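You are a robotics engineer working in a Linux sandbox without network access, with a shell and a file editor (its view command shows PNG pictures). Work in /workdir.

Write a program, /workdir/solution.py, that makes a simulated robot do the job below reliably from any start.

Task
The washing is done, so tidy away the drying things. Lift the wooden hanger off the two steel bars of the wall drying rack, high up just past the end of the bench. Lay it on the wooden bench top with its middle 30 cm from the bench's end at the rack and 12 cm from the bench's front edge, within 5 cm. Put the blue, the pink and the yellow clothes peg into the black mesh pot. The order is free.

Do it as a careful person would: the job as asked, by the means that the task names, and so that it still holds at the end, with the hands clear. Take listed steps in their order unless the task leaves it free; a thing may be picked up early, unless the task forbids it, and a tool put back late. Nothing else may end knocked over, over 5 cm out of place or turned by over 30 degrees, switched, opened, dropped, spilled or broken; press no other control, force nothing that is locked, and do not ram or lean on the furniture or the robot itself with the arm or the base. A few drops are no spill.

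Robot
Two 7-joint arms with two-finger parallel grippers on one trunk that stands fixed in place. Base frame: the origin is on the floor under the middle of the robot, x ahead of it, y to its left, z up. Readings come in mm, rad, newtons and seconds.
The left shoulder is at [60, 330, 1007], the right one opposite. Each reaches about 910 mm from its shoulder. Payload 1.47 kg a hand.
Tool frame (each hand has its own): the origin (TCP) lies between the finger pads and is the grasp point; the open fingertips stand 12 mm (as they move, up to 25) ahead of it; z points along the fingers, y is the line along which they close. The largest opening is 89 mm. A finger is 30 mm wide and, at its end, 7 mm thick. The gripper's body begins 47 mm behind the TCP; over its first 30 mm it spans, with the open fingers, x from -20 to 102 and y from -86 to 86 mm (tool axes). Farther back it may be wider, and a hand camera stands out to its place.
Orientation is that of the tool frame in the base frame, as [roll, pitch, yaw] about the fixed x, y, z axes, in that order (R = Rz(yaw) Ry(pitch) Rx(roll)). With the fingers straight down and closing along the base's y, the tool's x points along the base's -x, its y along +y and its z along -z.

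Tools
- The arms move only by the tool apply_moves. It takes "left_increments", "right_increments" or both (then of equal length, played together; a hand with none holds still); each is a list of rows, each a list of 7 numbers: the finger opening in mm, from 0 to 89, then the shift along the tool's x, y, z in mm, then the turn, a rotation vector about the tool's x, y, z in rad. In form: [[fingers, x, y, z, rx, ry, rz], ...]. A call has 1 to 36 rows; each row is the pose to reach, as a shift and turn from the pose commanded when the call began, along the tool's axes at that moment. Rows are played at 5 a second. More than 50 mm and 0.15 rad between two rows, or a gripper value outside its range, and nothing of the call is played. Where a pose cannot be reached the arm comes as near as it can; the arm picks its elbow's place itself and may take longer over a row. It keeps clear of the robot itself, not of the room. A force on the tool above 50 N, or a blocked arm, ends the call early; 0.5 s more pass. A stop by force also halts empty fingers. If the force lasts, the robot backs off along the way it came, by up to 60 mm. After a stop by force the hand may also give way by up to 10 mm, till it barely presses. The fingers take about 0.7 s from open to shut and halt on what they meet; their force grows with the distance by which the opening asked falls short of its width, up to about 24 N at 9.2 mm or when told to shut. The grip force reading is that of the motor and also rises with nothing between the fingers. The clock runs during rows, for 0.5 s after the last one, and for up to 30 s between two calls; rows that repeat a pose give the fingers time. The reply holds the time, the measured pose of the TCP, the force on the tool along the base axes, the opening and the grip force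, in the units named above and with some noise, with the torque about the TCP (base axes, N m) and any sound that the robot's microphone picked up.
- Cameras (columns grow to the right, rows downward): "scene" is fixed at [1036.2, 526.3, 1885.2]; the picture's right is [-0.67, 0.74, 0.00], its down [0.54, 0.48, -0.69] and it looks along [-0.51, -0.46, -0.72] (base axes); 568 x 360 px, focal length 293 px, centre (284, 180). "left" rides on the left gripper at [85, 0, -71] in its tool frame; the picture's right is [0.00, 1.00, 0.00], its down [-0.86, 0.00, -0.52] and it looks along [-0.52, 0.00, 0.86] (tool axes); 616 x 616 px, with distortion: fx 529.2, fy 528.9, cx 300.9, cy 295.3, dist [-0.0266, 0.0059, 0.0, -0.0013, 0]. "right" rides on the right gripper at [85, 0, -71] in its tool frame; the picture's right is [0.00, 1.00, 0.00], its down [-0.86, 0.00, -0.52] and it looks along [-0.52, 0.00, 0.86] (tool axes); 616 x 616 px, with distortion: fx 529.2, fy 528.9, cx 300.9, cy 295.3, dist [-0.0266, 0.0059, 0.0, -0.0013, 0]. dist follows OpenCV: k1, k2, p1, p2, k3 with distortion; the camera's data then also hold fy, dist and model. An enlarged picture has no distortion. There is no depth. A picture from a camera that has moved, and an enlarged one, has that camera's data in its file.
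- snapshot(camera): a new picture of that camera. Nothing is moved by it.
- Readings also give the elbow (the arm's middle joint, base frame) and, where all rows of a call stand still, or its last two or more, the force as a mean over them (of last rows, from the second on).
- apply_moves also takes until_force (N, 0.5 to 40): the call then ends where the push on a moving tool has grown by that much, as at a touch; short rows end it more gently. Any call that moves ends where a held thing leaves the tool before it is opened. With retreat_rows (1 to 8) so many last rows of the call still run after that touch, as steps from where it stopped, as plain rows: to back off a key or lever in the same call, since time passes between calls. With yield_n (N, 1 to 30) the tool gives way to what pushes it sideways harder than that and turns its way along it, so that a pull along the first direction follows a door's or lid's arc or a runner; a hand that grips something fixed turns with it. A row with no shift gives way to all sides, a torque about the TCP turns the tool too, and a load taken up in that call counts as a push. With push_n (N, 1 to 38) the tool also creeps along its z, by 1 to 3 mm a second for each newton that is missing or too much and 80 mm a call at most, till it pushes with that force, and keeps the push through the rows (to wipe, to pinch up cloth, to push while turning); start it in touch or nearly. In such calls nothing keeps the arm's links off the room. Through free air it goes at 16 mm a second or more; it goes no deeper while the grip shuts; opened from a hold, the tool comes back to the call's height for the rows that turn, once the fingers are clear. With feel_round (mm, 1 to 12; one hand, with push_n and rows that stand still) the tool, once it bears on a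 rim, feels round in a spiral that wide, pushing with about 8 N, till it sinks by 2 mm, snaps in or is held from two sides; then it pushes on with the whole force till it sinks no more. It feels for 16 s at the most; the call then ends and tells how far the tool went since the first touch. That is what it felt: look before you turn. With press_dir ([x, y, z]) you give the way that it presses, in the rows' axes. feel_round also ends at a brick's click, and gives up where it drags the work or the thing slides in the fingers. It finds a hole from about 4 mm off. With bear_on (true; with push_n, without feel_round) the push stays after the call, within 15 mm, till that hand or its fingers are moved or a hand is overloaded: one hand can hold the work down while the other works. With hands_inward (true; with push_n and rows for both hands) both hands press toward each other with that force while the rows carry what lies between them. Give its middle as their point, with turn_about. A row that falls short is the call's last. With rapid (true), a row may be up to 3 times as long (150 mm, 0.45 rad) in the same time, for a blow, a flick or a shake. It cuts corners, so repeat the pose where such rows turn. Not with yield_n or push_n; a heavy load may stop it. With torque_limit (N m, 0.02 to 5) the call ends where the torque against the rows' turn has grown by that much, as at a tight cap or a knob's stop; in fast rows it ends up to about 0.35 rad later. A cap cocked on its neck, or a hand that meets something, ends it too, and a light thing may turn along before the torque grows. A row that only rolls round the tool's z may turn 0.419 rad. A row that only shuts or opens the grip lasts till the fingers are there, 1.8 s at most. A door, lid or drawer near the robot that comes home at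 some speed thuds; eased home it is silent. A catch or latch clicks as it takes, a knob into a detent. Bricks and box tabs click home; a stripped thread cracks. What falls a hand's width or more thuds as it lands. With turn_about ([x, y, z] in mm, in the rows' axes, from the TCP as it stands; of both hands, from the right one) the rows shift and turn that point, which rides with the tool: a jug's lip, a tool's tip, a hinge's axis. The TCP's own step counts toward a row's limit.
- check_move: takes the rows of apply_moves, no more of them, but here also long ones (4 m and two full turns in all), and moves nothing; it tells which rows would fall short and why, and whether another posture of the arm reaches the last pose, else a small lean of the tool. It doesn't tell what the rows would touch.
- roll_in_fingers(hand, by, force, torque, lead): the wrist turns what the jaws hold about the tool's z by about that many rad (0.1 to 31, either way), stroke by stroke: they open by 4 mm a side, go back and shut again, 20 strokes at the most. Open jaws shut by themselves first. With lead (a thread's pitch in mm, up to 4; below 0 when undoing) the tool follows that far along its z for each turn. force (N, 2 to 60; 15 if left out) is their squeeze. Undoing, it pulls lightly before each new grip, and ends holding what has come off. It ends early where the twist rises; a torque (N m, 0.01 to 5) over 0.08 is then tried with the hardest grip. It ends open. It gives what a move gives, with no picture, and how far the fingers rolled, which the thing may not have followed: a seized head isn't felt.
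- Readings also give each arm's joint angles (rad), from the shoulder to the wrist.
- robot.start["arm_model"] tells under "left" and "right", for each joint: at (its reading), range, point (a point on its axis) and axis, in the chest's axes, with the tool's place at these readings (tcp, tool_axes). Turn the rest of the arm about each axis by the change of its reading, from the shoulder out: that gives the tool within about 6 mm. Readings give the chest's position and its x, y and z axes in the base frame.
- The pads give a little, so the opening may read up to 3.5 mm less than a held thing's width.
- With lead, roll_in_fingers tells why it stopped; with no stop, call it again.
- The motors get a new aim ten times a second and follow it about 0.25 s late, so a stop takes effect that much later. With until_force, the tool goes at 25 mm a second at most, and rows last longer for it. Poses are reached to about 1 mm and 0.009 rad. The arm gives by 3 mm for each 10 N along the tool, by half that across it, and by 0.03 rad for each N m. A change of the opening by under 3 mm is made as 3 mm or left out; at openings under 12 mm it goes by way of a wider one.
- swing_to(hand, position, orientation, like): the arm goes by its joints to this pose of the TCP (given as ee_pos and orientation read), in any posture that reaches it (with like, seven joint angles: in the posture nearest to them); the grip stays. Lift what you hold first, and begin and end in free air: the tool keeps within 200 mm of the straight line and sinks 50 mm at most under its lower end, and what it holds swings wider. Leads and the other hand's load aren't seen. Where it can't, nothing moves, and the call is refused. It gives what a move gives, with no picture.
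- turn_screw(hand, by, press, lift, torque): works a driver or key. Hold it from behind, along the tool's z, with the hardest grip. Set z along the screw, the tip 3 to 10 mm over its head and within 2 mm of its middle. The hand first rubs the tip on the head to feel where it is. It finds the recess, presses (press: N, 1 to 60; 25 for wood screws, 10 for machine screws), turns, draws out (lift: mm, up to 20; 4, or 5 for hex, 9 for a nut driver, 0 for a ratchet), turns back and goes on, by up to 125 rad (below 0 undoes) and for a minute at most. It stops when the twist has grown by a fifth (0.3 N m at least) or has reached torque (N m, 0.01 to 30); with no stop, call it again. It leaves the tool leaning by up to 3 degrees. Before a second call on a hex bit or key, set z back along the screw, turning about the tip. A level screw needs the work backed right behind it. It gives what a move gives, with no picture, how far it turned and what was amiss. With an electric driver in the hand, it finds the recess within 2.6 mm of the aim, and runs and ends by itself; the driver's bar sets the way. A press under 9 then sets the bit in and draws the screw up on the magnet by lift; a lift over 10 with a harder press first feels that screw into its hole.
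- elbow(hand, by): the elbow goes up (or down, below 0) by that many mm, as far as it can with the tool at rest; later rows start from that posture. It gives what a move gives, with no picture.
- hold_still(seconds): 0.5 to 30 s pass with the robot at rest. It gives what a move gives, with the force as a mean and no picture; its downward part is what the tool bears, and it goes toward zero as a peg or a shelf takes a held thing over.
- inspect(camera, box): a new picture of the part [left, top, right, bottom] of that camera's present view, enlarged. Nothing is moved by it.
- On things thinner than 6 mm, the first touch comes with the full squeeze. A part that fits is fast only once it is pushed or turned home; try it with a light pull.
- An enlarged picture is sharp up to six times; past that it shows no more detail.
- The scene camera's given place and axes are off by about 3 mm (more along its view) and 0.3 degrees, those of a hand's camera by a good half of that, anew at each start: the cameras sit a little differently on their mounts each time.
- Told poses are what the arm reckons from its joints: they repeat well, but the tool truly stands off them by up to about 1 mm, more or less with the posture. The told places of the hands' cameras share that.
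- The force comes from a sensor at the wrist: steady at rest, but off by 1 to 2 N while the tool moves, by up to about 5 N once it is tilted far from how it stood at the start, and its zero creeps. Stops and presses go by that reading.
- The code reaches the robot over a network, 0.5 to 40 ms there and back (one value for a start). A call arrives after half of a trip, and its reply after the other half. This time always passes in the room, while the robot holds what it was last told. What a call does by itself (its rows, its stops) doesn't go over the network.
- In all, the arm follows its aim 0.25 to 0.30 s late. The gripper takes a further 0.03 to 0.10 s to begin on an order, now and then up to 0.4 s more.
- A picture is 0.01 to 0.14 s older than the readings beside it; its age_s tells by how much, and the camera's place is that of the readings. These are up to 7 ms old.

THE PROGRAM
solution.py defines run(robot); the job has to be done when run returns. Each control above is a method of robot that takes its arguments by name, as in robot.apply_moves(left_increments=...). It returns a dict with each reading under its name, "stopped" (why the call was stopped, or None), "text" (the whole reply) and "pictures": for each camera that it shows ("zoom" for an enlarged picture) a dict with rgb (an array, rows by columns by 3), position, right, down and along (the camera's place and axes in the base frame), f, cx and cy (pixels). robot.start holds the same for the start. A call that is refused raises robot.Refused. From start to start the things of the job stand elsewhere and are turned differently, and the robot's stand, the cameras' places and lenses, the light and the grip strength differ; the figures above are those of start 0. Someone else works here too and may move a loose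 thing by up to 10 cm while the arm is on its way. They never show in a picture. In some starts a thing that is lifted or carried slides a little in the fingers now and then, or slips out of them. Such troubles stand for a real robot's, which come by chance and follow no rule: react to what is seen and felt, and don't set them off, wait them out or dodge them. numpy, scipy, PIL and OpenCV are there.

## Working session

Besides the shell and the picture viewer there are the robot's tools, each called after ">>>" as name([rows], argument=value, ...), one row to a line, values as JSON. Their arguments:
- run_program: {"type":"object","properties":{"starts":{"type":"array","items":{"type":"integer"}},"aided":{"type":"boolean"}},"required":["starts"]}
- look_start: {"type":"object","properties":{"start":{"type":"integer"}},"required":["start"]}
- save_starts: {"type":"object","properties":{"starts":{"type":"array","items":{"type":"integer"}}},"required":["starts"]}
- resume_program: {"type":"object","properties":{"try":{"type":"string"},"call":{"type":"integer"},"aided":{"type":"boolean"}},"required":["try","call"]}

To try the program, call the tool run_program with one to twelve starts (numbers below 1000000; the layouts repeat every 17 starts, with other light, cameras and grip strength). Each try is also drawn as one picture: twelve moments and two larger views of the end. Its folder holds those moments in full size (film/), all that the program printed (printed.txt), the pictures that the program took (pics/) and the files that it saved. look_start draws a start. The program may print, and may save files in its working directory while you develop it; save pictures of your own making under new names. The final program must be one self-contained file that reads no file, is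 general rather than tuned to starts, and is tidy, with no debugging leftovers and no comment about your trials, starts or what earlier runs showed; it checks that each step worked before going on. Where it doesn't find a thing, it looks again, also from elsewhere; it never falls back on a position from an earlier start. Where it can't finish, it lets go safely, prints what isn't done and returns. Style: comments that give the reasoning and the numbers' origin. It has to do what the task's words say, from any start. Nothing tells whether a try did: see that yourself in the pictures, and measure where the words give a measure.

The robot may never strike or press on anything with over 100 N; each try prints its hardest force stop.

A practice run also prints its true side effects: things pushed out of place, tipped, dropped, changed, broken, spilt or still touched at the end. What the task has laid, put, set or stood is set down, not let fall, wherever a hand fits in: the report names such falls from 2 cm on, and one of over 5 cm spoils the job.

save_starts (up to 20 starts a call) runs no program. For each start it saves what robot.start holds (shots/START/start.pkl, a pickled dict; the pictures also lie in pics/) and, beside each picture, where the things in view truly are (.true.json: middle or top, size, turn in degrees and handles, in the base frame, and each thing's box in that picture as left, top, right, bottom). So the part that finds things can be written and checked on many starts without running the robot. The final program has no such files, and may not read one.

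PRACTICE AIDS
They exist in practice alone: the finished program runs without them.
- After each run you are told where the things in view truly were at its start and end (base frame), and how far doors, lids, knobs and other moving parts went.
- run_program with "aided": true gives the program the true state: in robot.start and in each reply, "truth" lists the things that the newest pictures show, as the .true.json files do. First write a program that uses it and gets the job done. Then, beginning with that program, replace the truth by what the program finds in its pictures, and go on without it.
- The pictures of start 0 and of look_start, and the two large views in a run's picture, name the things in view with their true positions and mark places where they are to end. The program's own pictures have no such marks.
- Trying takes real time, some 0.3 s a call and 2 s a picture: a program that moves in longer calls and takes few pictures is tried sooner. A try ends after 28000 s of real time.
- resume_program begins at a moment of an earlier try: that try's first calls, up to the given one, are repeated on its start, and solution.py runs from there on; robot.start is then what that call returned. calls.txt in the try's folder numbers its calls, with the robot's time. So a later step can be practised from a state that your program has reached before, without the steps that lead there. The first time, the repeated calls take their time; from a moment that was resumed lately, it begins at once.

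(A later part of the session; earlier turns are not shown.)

```bash
cd /workdir && cat src/1_base.py && cat src/2_see.py
```

```text
"""Put three clothes pegs into the mesh pot, then lay the hanger from the rack on the bench.

The left hand measures the bench and clears the pegs, which may lie where the hanger is to go.
The right hand, which starts beneath the rack, then fetches the hanger. Each thing is found in the
hand cameras' pictures, looked at once more just before it is touched, and checked afterwards.

Lengths are in mm; a pose is a 4 x 4 matrix. The bench frame has its origin on the bench top, at
the corner of the front edge and the rack end: x runs toward the wall, y along the front edge.
"""
import itertools
from collections import Counter, namedtuple
from contextlib import suppress

import cv2
import numpy as np
from scipy.optimize import least_squares
from scipy.spatial.distance import cdist
from scipy.spatial.transform import Rotation

UP = np.array([0.0, 0.0, 1.0])

# The furniture as boxes (lowest and highest corner) in the bench frame, triangulated from pictures.
# Where the bench stands relative to the robot is measured each time.
BENCH_HEIGHT = 850.0
BENCH = ((0, 0, -BENCH_HEIGHT), (760, 1500, 0))
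FURNITURE = (((325, 50, 0), (740, 640, 67)),             # the press, its dial and its open lid
             ((400, 60, 0), (740, 130, 78)),
             ((465, 100, 0), (740, 600, 490)),
             ((201, -737, 578), (217, -61, 594)),        # the rack's two bars and the arm that bears them
             ((463, -737, 578), (479, -61, 594)),
             ((170, -80, 562), (760, -64, 578)))
RACK_CORNER = np.array([170.0, -61.0, 586.0])            # the part that the right arm has to go round
RACK_MIDDLE = np.array([340.0, -160.0, 595.0])           # between the bars' free ends, just over them

# The task: 12 cm from the front edge, 30 cm from the end, within 5 cm.
HANGER_GOAL = np.array([120.0, 300.0])
HANGER_TOLERANCE = 50.0
COLOURS = ("blue", "pink", "yellow")

# The things' own sizes, measured in pictures.
POT_RADIUS, POT_HEIGHT = 40.0, 98.0
PEG_HEIGHT = 10.0
PEG_BOX = ((-30, -14, 0), (30, 14, 28))                  # however it lies
HANGER_THICKNESS = 11.0
# Half of the hanger's wooden bow. The origin is the middle of the hanger's bounding box, x runs
# along the trouser bar and y toward the hook.
BOW_OUTER = np.array([(0, 25.5), (10, 25), (30, 18.4), (45, 10.4), (60, 2), (120, -31), (172, -58)])
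BOW_INNER = np.array([(0, -14), (20, -14.5), (35, -17), (48, -21), (60, -27), (120, -57.4), (162, -77)])
TROUSER_BAR_Y, TROUSER_BAR_RADIUS, TROUSER_BAR_END = -89.0, 4.0, 163.0


class Trouble(Exception):
    """A step did not work out; the message says how."""


class Slipped(Trouble):
    """The held thing has left the fingers."""


# ---------------------------------------------------------------- poses

def pose(position=(0, 0, 0), turn=(0, 0, 0)):
    """The pose with this position and rotation vector."""
    matrix = np.eye(4)
    matrix[:3, :3] = cv2.Rodrigues(np.array(turn, float))[0]
    matrix[:3, 3] = position
    return matrix


def turn_of(matrix):
    return Rotation.from_matrix(matrix[:3, :3]).as_rotvec()


def inverse(matrix):
    return np.linalg.inv(matrix)


def place(matrix, points):
    """Points given in a pose's own axes, in the axes that the pose is given in."""
    return np.asarray(points, float) @ matrix[:3, :3].T + matrix[:3, 3]


def raised(matrix, height):
    return pose(height * UP) @ matrix


def heading(matrix):
    return np.arctan2(matrix[1, 0], matrix[0, 0])


def gap(first, second):
    """Distance and angle between two poses."""
    step = inverse(first) @ second
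    return np.linalg.norm(step[:3, 3]), np.linalg.norm(turn_of(step))


def pointing(azimuth, lean, sideways=0.0):
    """Tool attitude, in degrees: fingers down, camera toward the azimuth, then the fingers swung
    by `lean` toward the camera's side and by `sideways` along their closing line."""
    azimuth, lean, sideways = np.radians([azimuth, lean, sideways])
    return (pose(turn=(0, 0, azimuth)) @ pose(turn=(sideways, 0, 0)) @ pose(turn=(0, -lean, 0))
            @ pose(turn=(np.pi, 0, 0)))


def pinch(azimuth, lean, sideways, depth):
    """Tool pose that pinches the origin, with the pads' lowest corner `depth` below it. An upright
    pad, 30 mm wide, bears with its middle; the more it leans, the nearer to that corner it bears."""
    attitude = pointing(azimuth, lean, sideways)
    corner = place(pointing(azimuth, 0), (lean / 4 - 15, 0, depth - 14 * abs(np.sin(np.radians(sideways)))))
    return pose(corner - place(attitude, (-15, 0, 25))) @ attitude


def grid(*axes):
    return np.stack(np.meshgrid(*axes, indexing="ij"), -1).reshape(-1, len(axes)).astype(float)


def span(half, step):
    return np.arange(-half, half + step / 2, step)


def circle(radius, height, count):
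    angles = np.arange(count) * 2 * np.pi / count
    return np.column_stack([radius * np.cos(angles), radius * np.sin(angles), np.full(count, height)])


def fingertip(opening):
    """How far the tips stand ahead of the TCP. They swing on 55 mm links: 12 mm when wide open,
    25 mm at an opening of 18 mm."""
    return np.sqrt(55.0 ** 2 - (opening / 2 - 9) ** 2) - 30.0


def finger_corners(opening, side):
    """Corners of one finger's pad (30 x 7 mm, 38 mm long) and of the links behind it."""
    tip, half = fingertip(opening), opening / 2
    section = ((half, tip), (half + 7, tip), (half + 12, tip - 30), (half + 32, tip - 58),
               (half + 42, tip - 80), (half, tip - 38))
    return np.array([(x, side * y, z) for y, z in section for x in (-15, 15)])



def hand_points(opening):
    """Points on the hand's skin, in tool axes: the fingers first, then the camera and the body."""
    parts = []
    for side in (-1, 1):
        corners = finger_corners(opening, side)[:10:2]
        outline = np.vstack([np.linspace(a, b, 6) for a, b in zip(corners, corners[1:])])
        parts += [outline + (shift, 0, 0) for shift in (0, 15, 30)]
    parts.append(grid(np.linspace(-20, 102, 9), span(45, 15), (-47, -77, -110)))
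    parts += [circle(62, height, 20) for height in range(-100, -221, -20)]
    return np.vstack(parts)


def box_gap(points, low, high):
    """Distance of each point from a box; below 0 inside it."""
    beyond = np.maximum(np.subtract(low, points), np.subtract(points, high))
    return np.linalg.norm(np.maximum(beyond, 0), axis=1) + np.minimum(beyond.max(1), 0)


# ---------------------------------------------------------------- pictures

WHITE = (-0.14, 0.35)       # redness and blueness of white, grey and black, measured against the wood


def ramp(value, low, high):
    return np.clip((value - low) / (high - low), 0, 1).astype(np.float32)


class View:
    """One picture of a hand camera, with colours made independent of light and exposure."""

    def __init__(self, picture, tool, opening):
        self.camera = picture
        self.position = np.array(picture["position"], float)
        self.axes = np.column_stack([picture["right"], picture["down"], picture["along"]])
        self.log = np.log(cv2.GaussianBlur(picture["rgb"].astype(np.float32), (0, 0), 0.8) + 8)

        covered = np.zeros(self.log.shape[:2], np.uint8)
        for side in (-1, 1):
            outline = cv2.convexHull(self.project(place(tool, finger_corners(opening, side))).astype(np.int32))
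            cv2.fillConvexPoly(covered, outline, 1)
        self.free = cv2.dilate(covered, np.ones((15, 15), np.uint8)) == 0

        # Bench, floor and wall fill the brighter part of any picture and are all beige. Red / green,
        # blue / green and brightness are taken as logarithms, relative to that beige.
        red, green, blue = np.moveaxis(self.log, 2, 0)
        beige = self.free & (green >= np.percentile(green[self.free], 40))
        self.redness, self.blueness, self.light = (
            value - np.median(value[beige]) for value in (red - green, blue - green, green))

    def project(self, points):
        local = (points - self.position) @ self.axes
        depth = np.maximum(local[..., 2], 1.0)
        x, y = np.clip(local[..., 0] / depth, -1.5, 1.5), np.clip(local[..., 1] / depth, -1.5, 1.5)
        k1, k2, p1, p2, k3 = self.camera.get("dist", (0, 0, 0, 0, 0))
        square = x * x + y * y
        scale = 1 + square * (k1 + square * (k2 + square * k3))
        x, y = (x * scale + 2 * p1 * x * y + p2 * (square + 2 * x * x),
                y * scale + 2 * p2 * x * y + p1 * (square + 2 * y * y))
        focal = self.camera["f"]
        return np.stack([self.camera["cx"] + focal * x,
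                         self.camera["cy"] + self.camera.get("fy", focal) * y], -1)

    def on_level(self, pixel, height):
        """Where a pixel's ray meets this height. Distortion, a few pixels, is left out."""
        ray = self.axes @ [pixel[0] - self.camera["cx"], pixel[1] - self.camera["cy"], self.camera["f"]]
        return self.position + ray * (height - self.position[2]) / min(ray[2], -1e-6)

    def sample(self, image, points):
        """The image's values at an n x m array of points; NaN off the picture or on a finger."""
        image = image.astype(np.float32)
        image[~self.free] = np.nan
        return cv2.remap(image, self.project(points).astype(np.float32), None, cv2.INTER_LINEAR,
                         borderMode=cv2.BORDER_CONSTANT, borderValue=(np.nan,) * 3)

    def without_glare(self):
        """Redness and blueness as they would be without the lamp's reflection. It washes all that lies
        level out toward white, by a share that the wood nearby tells."""
        wood = (self.free & (self.light > -0.4) & (np.abs(self.blueness - 0.1) < 0.2)).astype(np.float32)
        nearby = cv2.blur(wood * self.blueness, (61, 61)) / (cv2.blur(wood, (61, 61)) + 0.02)
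        share = np.clip(nearby / WHITE[1], 0, 0.65)
        return [(value - share * white) / (1 - share) for value, white in zip((self.redness, self.blueness), WHITE)]

    def likeness(self, kind, glare=False, shade=False):
        """0 to 1 for each pixel. The ramps lie in the gaps between the things' measured (redness,
        blueness): wood from (0, 0) to (.25, -.15) in shade, blue (-.6, .8), pink (.1, .4), yellow (-.1, -.75)."""
        red, blue = self.without_glare() if glare else (self.redness, self.blueness)
        light = self.light + (1.2 if shade else 0)      # between the fingers a third of the light is left
        if kind == "blue":
            return ramp(-red, 0.17, 0.35) * ramp(blue, 0.35, 0.55) * ramp(light + blue, -0.9, -0.5)
        if kind == "pink":
            return ramp(blue + 0.9 * red, 0.17, 0.32) * ramp(red, -0.25, -0.12) * ramp(light + 1.5 * red, -0.75, -0.45)
        if kind == "yellow":
            return ramp(-blue - red, 0.17, 0.35) * ramp(light, -1.3, -0.9)
        if kind == "pot":                       # dark and grey, whereas shade on wood stays warm
            return ramp(blue - light, 0.5, 1.1)
        # The hanger is dark red-brown; the towel beside it is as red, but lighter.
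        wood = ramp(red + 0.5 * blue, 0.1, 0.25) * ramp(-light, 0.5, 0.85)
        return cv2.morphologyEx(wood, cv2.MORPH_CLOSE, np.ones((5, 5), np.uint8))     # fills streaks of gloss


class Pattern:
    """Points on a thing and points just beside it, to be matched against a likeness image."""

    def __init__(self, inside, outside, needed):
        """A match with less than the `needed` share of the points in view is marked down."""
        self.points = np.vstack([inside, outside])
        self.count = len(inside)
        self.needed = needed

    def search(self, view, likeness, frame, shifts, yaws):
        """Best (score, pose) among these shifts and yaws in the frame's plane; 1 is perfect."""
        best = (-1.0, frame)
        offsets = shifts @ frame[:3, :2].T
        for yaw in yaws:
            points = place(frame @ pose(turn=(0, 0, yaw)), self.points)
            values = view.sample(likeness, offsets[:, None] + points)
            seen, values = ~np.isnan(values), np.nan_to_num(values)
            on, off = (values[:, part].sum(1) / np.maximum(seen[:, part].sum(1), 1)
                       for part in (slice(self.count), slice(self.count, None)))
            scores = (on - off) * np.minimum(1, seen.mean(1) / self.needed) ** 2
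            k = scores.argmax()
            if scores[k] > best[0]:
                best = (scores[k], frame @ pose((*shifts[k], 0), (0, 0, yaw)))
        return best

    def polish(self, view, likeness, frame, reach, degrees):
        """The same search nearby, in steps a sixth of the reach."""
        steps = span(reach, reach / 6)
        yaws = np.radians(span(degrees, degrees / 6)) if degrees else [0.0]
        return self.search(view, likeness, frame, grid(steps, steps), yaws)


def both_sides(points, axis):
    mirror = np.ones(3)
    mirror[axis] = -1
    return np.vstack([points, points * mirror])


def peg_line(xs, ys, zs):
    return both_sides(np.column_stack(np.broadcast_arrays(xs, ys, zs)), 1)


# A peg is a V, 60 mm long, 8 mm wide at its jaws (x = -30) and 27 mm at its handles. Its origin is
# on the surface under its middle. After a fall it may lie on one arm, as a bar 10 mm wide.
PEG_X = np.linspace(-28, 28, 15)
PEG_EDGE = np.interp(PEG_X, (-30, 30), (4, 13.3))
PEG_FLAT = Pattern(
    np.vstack([peg_line(PEG_X, PEG_EDGE - 1.5, PEG_HEIGHT), peg_line([-9, -6, 6, 9, 12], [4, 4.5, 5.5, 6, 7], PEG_HEIGHT)]),
    np.vstack([peg_line(PEG_X, PEG_EDGE + 5, 6), peg_line([-34, -34, 34, 34, 20, 26], [1, 4, 10, 13, 1, 3], 7)]), 0.9)
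PEG_ON_ARM = Pattern(
    peg_line(PEG_X, 2.5, 2 * PEG_EDGE),
    np.vstack([peg_line(PEG_X, 11, PEG_EDGE), peg_line([-35, -38, 36, 39], 2, [4, 4, 14, 14])]), 0.9)


class Peg(namedtuple("Peg", "pose pattern")):
    def body(self):
        """Points just inside its upper and its lower face, in its own axes."""
        upper = self.pattern.points[:self.pattern.count]
        return np.vstack([upper, upper * (1, 1, 0)])

    def skin(self):
        return place(self.pose, self.body() * (1.07, 1.1, 1))


# The pot's mesh lets the bench shine through; its wire rim and its floor are solid black.
POT_RIM = circle(POT_RADIUS - 1.7, POT_HEIGHT - 1.5, 48)
POT_WHOLE = Pattern(np.vstack([POT_RIM, circle(20, 4, 8), circle(33, 4, 24)]),
                    np.vstack([circle(POT_RADIUS + 5, POT_HEIGHT, 48), circle(POT_RADIUS + 6, 0, 24)]), 0.75)
POT_MOUTH = Pattern(POT_RIM, np.vstack([circle(POT_RADIUS + 1.7, POT_HEIGHT - 1.5, 48),
                                        circle(POT_RADIUS - 5.5, POT_HEIGHT - 1.5, 24)]), 0.5)


def bow_edge(corners, outward, xs):
    """Points on an edge of the bow, with the directions that lead out of the wood."""
    ys, ahead, behind = (np.interp(xs + step, corners[:, 0], corners[:, 1]) for step in (0, 2, -2))
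    normals = outward * np.column_stack([behind - ahead, np.full(len(xs), 4.0), np.zeros(len(xs))])
    return (both_sides(np.column_stack([xs, ys, np.zeros(len(xs))]), 0),
            both_sides(normals / np.linalg.norm(normals, axis=1, keepdims=True), 0))


def bar_edge(outward):
    points = grid(span(150, 20), [TROUSER_BAR_Y + outward * TROUSER_BAR_RADIUS], [0])
    return points, np.tile([0.0, outward, 0.0], (len(points), 1))


HANGER_EDGE, HANGER_NORMAL = (np.vstack(part) for part in zip(
    bow_edge(BOW_OUTER, 1, np.arange(8, 168, 8.0)), bow_edge(BOW_INNER, -1, np.arange(4, 150, 8.0)),
    bar_edge(1), bar_edge(-1)))
ON_BOW = HANGER_EDGE[:, 1] > TROUSER_BAR_Y + 10
HANGER = Pattern((HANGER_EDGE - 9 * HANGER_NORMAL)[ON_BOW][::2], (HANGER_EDGE + 11 * HANGER_NORMAL)[ON_BOW][::2], 0.6)
HANGER_POINTS = np.vstack([HANGER_EDGE, circle(23, 0, 12) + (0, 70, 0),       # with hook and tips
                           both_sides(np.array([(176, -60, 0), (167, -78, 0), (TROUSER_BAR_END, -92, 0)]), 0)])


def bench_corner(views, guess, reach, yaws, step):
    """(score, frame) of the best right-angled corner near the guess, at the bench's height.

    The pictures are laid on that height and the darkest value of each spot is kept. The top is light
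    in all of them. The floor is as light, but the robot's foot and the shadows on the floor pass behind
    the edges as the camera moves, so that each stretch of edge has something dark behind it once."""
    length, count = int(250 / step), int(2 * reach / step)
    ticks = (np.arange(count + length + 2) - 1) * step - reach
    sheet = grid(ticks, ticks, [0]).reshape(len(ticks), len(ticks), 3)
    best = (-1.0, guess)
    for yaw in yaws:
        frame = guess @ pose(turn=(0, 0, yaw))
        dark = np.fmax.reduce([view.sample(view.blueness - view.light, place(frame, sheet)) for view in views])
        wood = (dark < 1.2).astype(np.float32)          # wood in shade reaches 1, the foot 1.7
        scores = cv2.blur(wood[1:-1, 1:-1], (length, length), anchor=(0, 0))[:count, :count] ** 4
        for jump, size in (((dark[:-2] - dark[2:])[:, 1:-1] * wood[2:, 1:-1], (length, 1)),
                           ((dark[:, :-2] - dark[:, 2:])[1:-1] * wood[1:-1, 2:], (1, length))):
            jump = np.fmax(jump - 0.1, 0)               # the grain jumps by less than that
            scores *= np.sqrt(np.abs(cv2.blur(jump / (jump + 0.2), size, anchor=(0, 0))[:count, :count]))
        i, j = np.unravel_index(scores.argmax(), scores.shape)
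        if scores[i, j] > best[0]:
            best = (scores[i, j], frame @ pose((ticks[i + 1], ticks[j + 1], 0)))
    return best


def find_bench(views, guess):
    """The bench frame, if its corner lies within 200 mm and 24 degrees of the guess; else None."""
    frame = bench_corner(views, guess, 200, np.radians(span(24, 1.0)), 3.0)[1]
    score, frame = bench_corner(views, frame, 12, np.radians(span(1.5, 0.25)), 2.0)
    return frame if score > 0.3 else None


def find_pot(view, frame, xs, ys):
    """(score, pose) of the pot, looked for at these shifts from a frame on the bench top."""
    likeness = view.likeness("pot")
    blurred = cv2.GaussianBlur(likeness, (0, 0), 1.5)
    found = POT_WHOLE.search(view, blurred, frame, grid(xs, ys), [0.0])[1]
    score, found = POT_WHOLE.polish(view, likeness, found, 4, 0)
    return score, POT_MOUTH.polish(view, likeness, found, 3, 0)[1]


def find_peg(view, colour, height, possible):
    """The peg of this colour on the bench, where possible(point) allows; None unless it is in plain view."""
    likeness = view.likeness(colour, glare=True)
    patches = cv2.morphologyEx(((likeness > 0.5) & view.free).astype(np.uint8), cv2.MORPH_CLOSE,
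                               np.ones((9, 9), np.uint8))
    _, _, stats, centres = cv2.connectedComponentsWithStats(patches)
    whole = (stats[:, :2] > 0).all(1) & (stats[:, :2] + stats[:, 2:4] < patches.shape[::-1]).all(1)
    sizes = stats[:, 2:4].max(1) * (view.position[2] - height) / view.camera["f"]      # in mm, roughly
    spots = [view.on_level(centres[k], height + PEG_HEIGHT) for k in np.argsort(-stats[:, 4])
             if whole[k] and 15 < sizes[k] < 110]
    for spot in [spot for spot in spots if possible(spot)][:4]:
        matches = []
        # A bar also fits one arm of a V, so it has to fit clearly better than the V does.
        for pattern, handicap in ((PEG_FLAT, 0), (PEG_ON_ARM, 0.15)):
            found = pattern.search(view, likeness, pose((*spot[:2], height)), grid(span(16, 2), span(16, 2)),
                                   np.radians(np.arange(0, 360, 10)))[1]
            score, found = pattern.polish(view, cv2.GaussianBlur(likeness, (0, 0), 1.2), found, 3, 6)
            matches.append((score - handicap, Peg(found, pattern)))
        score, peg = max(matches, key=lambda match: match[0])
        if score > 0.6:
            return peg
    return None


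def find_held_peg(view, colour, peg):
    """A peg between the fingers, where it can only slide along itself, judged by its two ends."""
    ends = peg.body()[np.abs(peg.body()[:, 0]) > 22]
    pattern, likeness = Pattern(ends, ends * (1.33, 1.1, 1), 0.5), view.likeness(colour, shade=True)
    stayed, slid = (pattern.search(view, likeness, peg.pose, grid(shifts, [0]), [0.0]) for shifts in ([0], span(20, 1)))
    return peg._replace(pose=slid[1]) if slid[0] > max(0.45, stayed[0] + 0.15) else peg


def colours_in_pot(view, pot):
    """The pegs that show in the pot, seen from straight above. A peg covers some 600 square mm; a
    tenth of that will do, as one may stand upright or lie under another."""
    spots = grid(span(36, 1.5), span(36, 1.5), [20])
    spots = place(pot, spots[np.linalg.norm(spots[:, :2], axis=1) < 36])[None]
    return {colour for colour in COLOURS if np.nansum(view.sample(view.likeness(colour), spots)) * 1.5 ** 2 > 60}


def fit_hanger(views, guess, stiffness, reaches):
    """(share of the visible outline that fits, pose): the outline drawn onto the pictures' edges.

    Edges are looked for within each of the `reaches` in turn. `stiffness` holds the pose to the
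    guess: six weights, per mm and per degree, in the hanger's axes."""
    likenesses = [view.likeness("hanger") for view in views]
    change, share = np.zeros(6), 0.0

    def moved(change):
        return guess @ pose(change[:3], np.radians(change[3:]))

    def against_outline(change, eyes, rays, index):
        """How far outside the outline each ray passes, with the flank rounded to a 3 mm radius."""
        back = inverse(moved(change))
        eyes, rays = place(back, eyes), rays @ back[:3, :3].T
        slopes = rays / rays[:, 2:]
        normals = HANGER_NORMAL[index]
        outside = ((eyes - slopes * eyes[:, 2:] - HANGER_EDGE[index]) * normals).sum(1)
        return outside - 3.0 * (np.hypot(1, (slopes * normals).sum(1)) - 1)

    for reach in reaches:
        offsets = span(reach + 2, 0.5)
        lines = place(moved(change), HANGER_EDGE[:, None] + offsets[:, None] * HANGER_NORMAL[:, None])
        eyes, rays, index, visible = [], [], [], 0
        for view, likeness in zip(views, likenesses):
            values = view.sample(likeness, lines)
            seen = ~np.isnan(values).any(1)
            values = np.nan_to_num(values)
            fall = cv2.blur(values[:, :-4] - values[:, 4:], (3, 1))  # from wood to not wood within 2 mm
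            at = (fall * (1 - 0.4 * np.abs(offsets[2:-2]) / reach)).argmax(1)
            good = np.flatnonzero(seen & (fall[np.arange(len(at)), at] > 0.4))
            eyes.append(np.tile(view.position, (len(good), 1)))
            rays.append(lines[good, at[good] + 2] - view.position)
            index.append(good)
            visible += seen.sum()
        found = np.vstack(eyes), np.vstack(rays), np.concatenate(index)
        if len(found[2]) < 15:
            return 0.0, guess
        change = least_squares(lambda c: np.r_[against_outline(c, *found), c * stiffness], change,
                               loss="soft_l1", f_scale=max(0.7, reach / 8)).x
        share = (np.abs(against_outline(change, *found)) < 2).sum() / visible
    return share, moved(change)


def find_hanger(view, frame, xs, ys, stiffness, yaws=range(0, 360, 10)):
    """(share that fits, pose) of the hanger, looked for in and then near the frame's plane."""
    likeness = cv2.GaussianBlur(view.likeness("hanger"), (0, 0), 4)
    score, found = HANGER.search(view, likeness, frame, grid(xs, ys), np.radians(yaws))
    if score < 0.35:
        return 0.0, found
    return fit_hanger([view], HANGER.polish(view, likeness, found, 9, 6)[1], stiffness, (16, 12, 8, 4, 3))
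```

```bash
cd /workdir && cat src/3_arm.py
```

```text
# ---------------------------------------------------------------- arms

WRIST_REACH = 642.0         # shoulder to wrist: 649 mm stretched out, less the arm model's error
LINK_RADIUS = 55.0
ROW_TURN = 0.1              # rad a row, of the 0.15 allowed
ROWS_PER_CALL = 24          # so that a call's rotation vectors stay well short of half a turn
FAST, CARRYING = 36.0, 22.0     # mm a row


def steps_along(curve, step):
    """Poses along curve(0..1), no farther apart than a row may go."""
    rough = [curve(share) for share in np.linspace(0, 1, 9)]
    count = 8 * max(max(np.divide(gap(a, b), (step, ROW_TURN))) for a, b in zip(rough, rough[1:]))
    return [curve(share) for share in np.linspace(0, 1, int(count) + 2)[1:]]


def straight(start, end, step):
    turn = turn_of(inverse(start) @ end)
    return steps_along(lambda share: pose(share * (end - start)[:3, 3]) @ start @ pose(turn=share * turn), step)


def least_motion(jacobian, error):
    return jacobian.T @ np.linalg.solve(jacobian @ jacobian.T + 0.001 * np.eye(6), error)


class Arm:
    """One arm: its latest readings, its kinematics and its moves."""

    def __init__(self, robot, side):
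        self.robot, self.side = robot, side
        chest, model = pose(robot.start["chest position"]), robot.start["arm_model"][side]
        chest[:3, :3] = np.transpose(robot.start["chest axes"])
        self.zero = np.array(model["at"])
        self.limits = np.transpose(model["range"]) + [[0.05], [-0.05]]
        self.points = place(chest, model["point"])
        self.axes = np.array(model["axis"]) @ chest[:3, :3].T
        self.zero_tool = chest @ pose(model["tcp"], Rotation.from_matrix(np.transpose(model["tool_axes"])).as_rotvec())
        self.shoulder = self.points[1] * (1, 1, 0)
        self.read(robot.start)
        self.asked = min(self.opening, 89.0)

    def read(self, reply):
        self.tool = pose(reply[f"{self.side}_ee_pos"],
                         Rotation.from_euler("xyz", reply[f"{self.side}_orientation"]).as_rotvec())
        self.joints = np.array(reply[f"{self.side}_joint angles"])
        self.opening = reply[f"{self.side}_opening"]

    def chain(self, joints):
        """The tool's pose, and each joint's place and axis, at these joint angles."""
        moved, points, axes = np.eye(4), [], []
        for point, axis, angle in zip(self.points, self.axes, joints - self.zero):
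            points.append(place(moved, point))
            axes.append(moved[:3, :3] @ axis)
            turn = pose(turn=axis * angle)
            turn[:3, 3] = point - place(turn, point)
            moved = moved @ turn
        return moved @ self.zero_tool, np.array(points), np.array(axes)

    def follow(self, path, joints):
        """The joint angles along a path, by least joint motion as the robot does it; None if it fails."""
        postures = []
        for target in path:
            for _ in range(30):
                tool, points, axes = self.chain(joints)
                error = np.r_[(target - tool)[:3, 3] / 300, turn_of(target @ inverse(tool))]
                if np.abs(error).max() < 0.003:
                    break
                jacobian = np.vstack([np.cross(axes, tool[:3, 3] - points).T / 300, axes.T])
                change = least_motion(jacobian, error)
                free = (joints + change > self.limits[0]) & (joints + change < self.limits[1])
                if not free.all():
                    change = least_motion(jacobian * free, error)
                joints = np.clip(joints + change * min(1, 0.3 / np.abs(change).max()), *self.limits)
            else:
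                return None
            if np.linalg.norm(points[4] - points[1]) > WRIST_REACH:
                return None
            postures.append(joints)
        return postures

    def links(self, joints):
        """Points along the middle of the arm. The forearm stands off the elbow, whose housing is wide."""
        _, points, axes = self.chain(joints)
        bend = points[4] + axes[4] * ((points[3] - points[4]) @ axes[4])
        lines = ((points[1], points[2]), (points[3] - 45 * axes[3], points[3] + 45 * axes[3]), (points[3], bend),
                 (bend, points[4]), (points[4], points[6]))
        return np.vstack([np.linspace(*line, 9) for line in lines])

    def azimuth(self, point):
        """Direction from the shoulder to a point, in degrees."""
        return np.degrees(np.arctan2(point[1] - self.shoulder[1], point[0] - self.shoulder[0]))

    def polar(self, tool):
        """A pose as seen from the shoulder: azimuth, radius, height, lean (two numbers) and roll.
        The roll is 0 with the camera outward, which is the middle of the wrist's range."""
        azimuth = np.radians(self.azimuth(tool[:3, 3]))
        local = pose(turn=(0, 0, -azimuth)) @ pose(-self.shoulder) @ tool
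        axis = np.cross(-UP, local[:3, 2])
        lean = axis * np.arccos(np.clip(-local[2, 2], -1, 1)) / max(np.linalg.norm(axis), 1e-9)
        return np.array([azimuth, local[0, 3], local[2, 3], *lean[:2], heading(pose(turn=-lean) @ local)])

    def from_polar(self, azimuth, radius, height, lean_x=0.0, lean_y=0.0, roll=0.0):
        return (pose(self.shoulder, (0, 0, azimuth)) @ pose((radius, 0, height), (lean_x, lean_y, 0))
                @ pointing(np.degrees(roll), 0))

    def arc(self, start, joints, end, step):
        """(path, joint angles) round the shoulder from one pose to another; None if there is none.
        The hand rolls through camera-outward, or the short way if the wrist is wound past half a turn."""
        first, last = self.polar(start), self.polar(end)
        windings = (0, -np.sign(first[5])) if abs(first[5]) > 2.5 else (0,)
        for winding in sorted(windings, key=lambda turns: abs(first[5] + 2 * np.pi * turns)):
            begin = first + (0, 0, 0, 0, 0, 2 * np.pi * winding)
            path = steps_along(lambda share: self.from_polar(*(begin + share * (last - begin))), step)
            postures = self.follow(path, joints)
            if postures:
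                return path, postures
        return None

    def play(self, path, touch=None):
        """Go along a path. With `touch` (N) it ends on contact, and tells whether there was any."""
        options = {"until_force": touch} if touch else {}
        path = path + path[-1:] * 2                    # the arm comes to rest before anything is read
        for first in range(0, len(path), ROWS_PER_CALL):
            steps = [inverse(self.tool) @ target for target in path[first:first + ROWS_PER_CALL]]
            rows = [np.r_[self.asked, step[:3, 3], turn_of(step)].tolist() for step in steps]
            reply = self.robot.apply_moves(**{f"{self.side}_increments": rows}, **options)
            self.read(reply)
            stopped = reply["stopped"] or ""
            if "left the tool" in stopped:
                raise Slipped("it slipped out of the fingers")
            if "as was asked" in stopped:
                return True
            if stopped:
                raise Trouble(f"the {self.side} arm was stopped: {stopped}")
            distance, angle = gap(self.tool, path[first + len(rows) - 1])
            if distance > 15 or angle > 0.08:
                raise Trouble(f"the {self.side} arm fell short by {distance:.0f} mm and {angle:.2f} rad")
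        return False

    def move(self, target, step=FAST, touch=None):
        return self.play(straight(self.tool, target, step), touch)

    def swing(self, target, like):
        """Go by the joints to a pose, in the posture nearest to these joint angles. The robot does not
        find a way each time; the arm then stays as it is."""
        angles = Rotation.from_matrix(target[:3, :3]).as_euler("xyz")
        for _ in range(5):
            with suppress(self.robot.Refused):
                reply = self.robot.swing_to(hand=self.side, position=target[:3, 3].tolist(),
                                            orientation=angles.tolist(), like=list(like))
                self.read(reply)
                if reply["stopped"]:
                    raise Trouble(f"the {self.side} arm was stopped: {reply['stopped']}")
                return

    def grip(self, opening):
        """Set the fingers and give them a second to get there."""
        self.asked = float(np.clip(opening, 0, 89))
        self.play([self.tool] * 3)

    def holding(self):
        """Told to shut, yet kept apart. The thinnest thing here, a peg on its side, is 10 mm."""
        return self.asked == 0 and self.opening > 5

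    def look(self):
        return View(self.robot.snapshot(camera=self.side)["pictures"][self.side], self.tool, self.opening)
```

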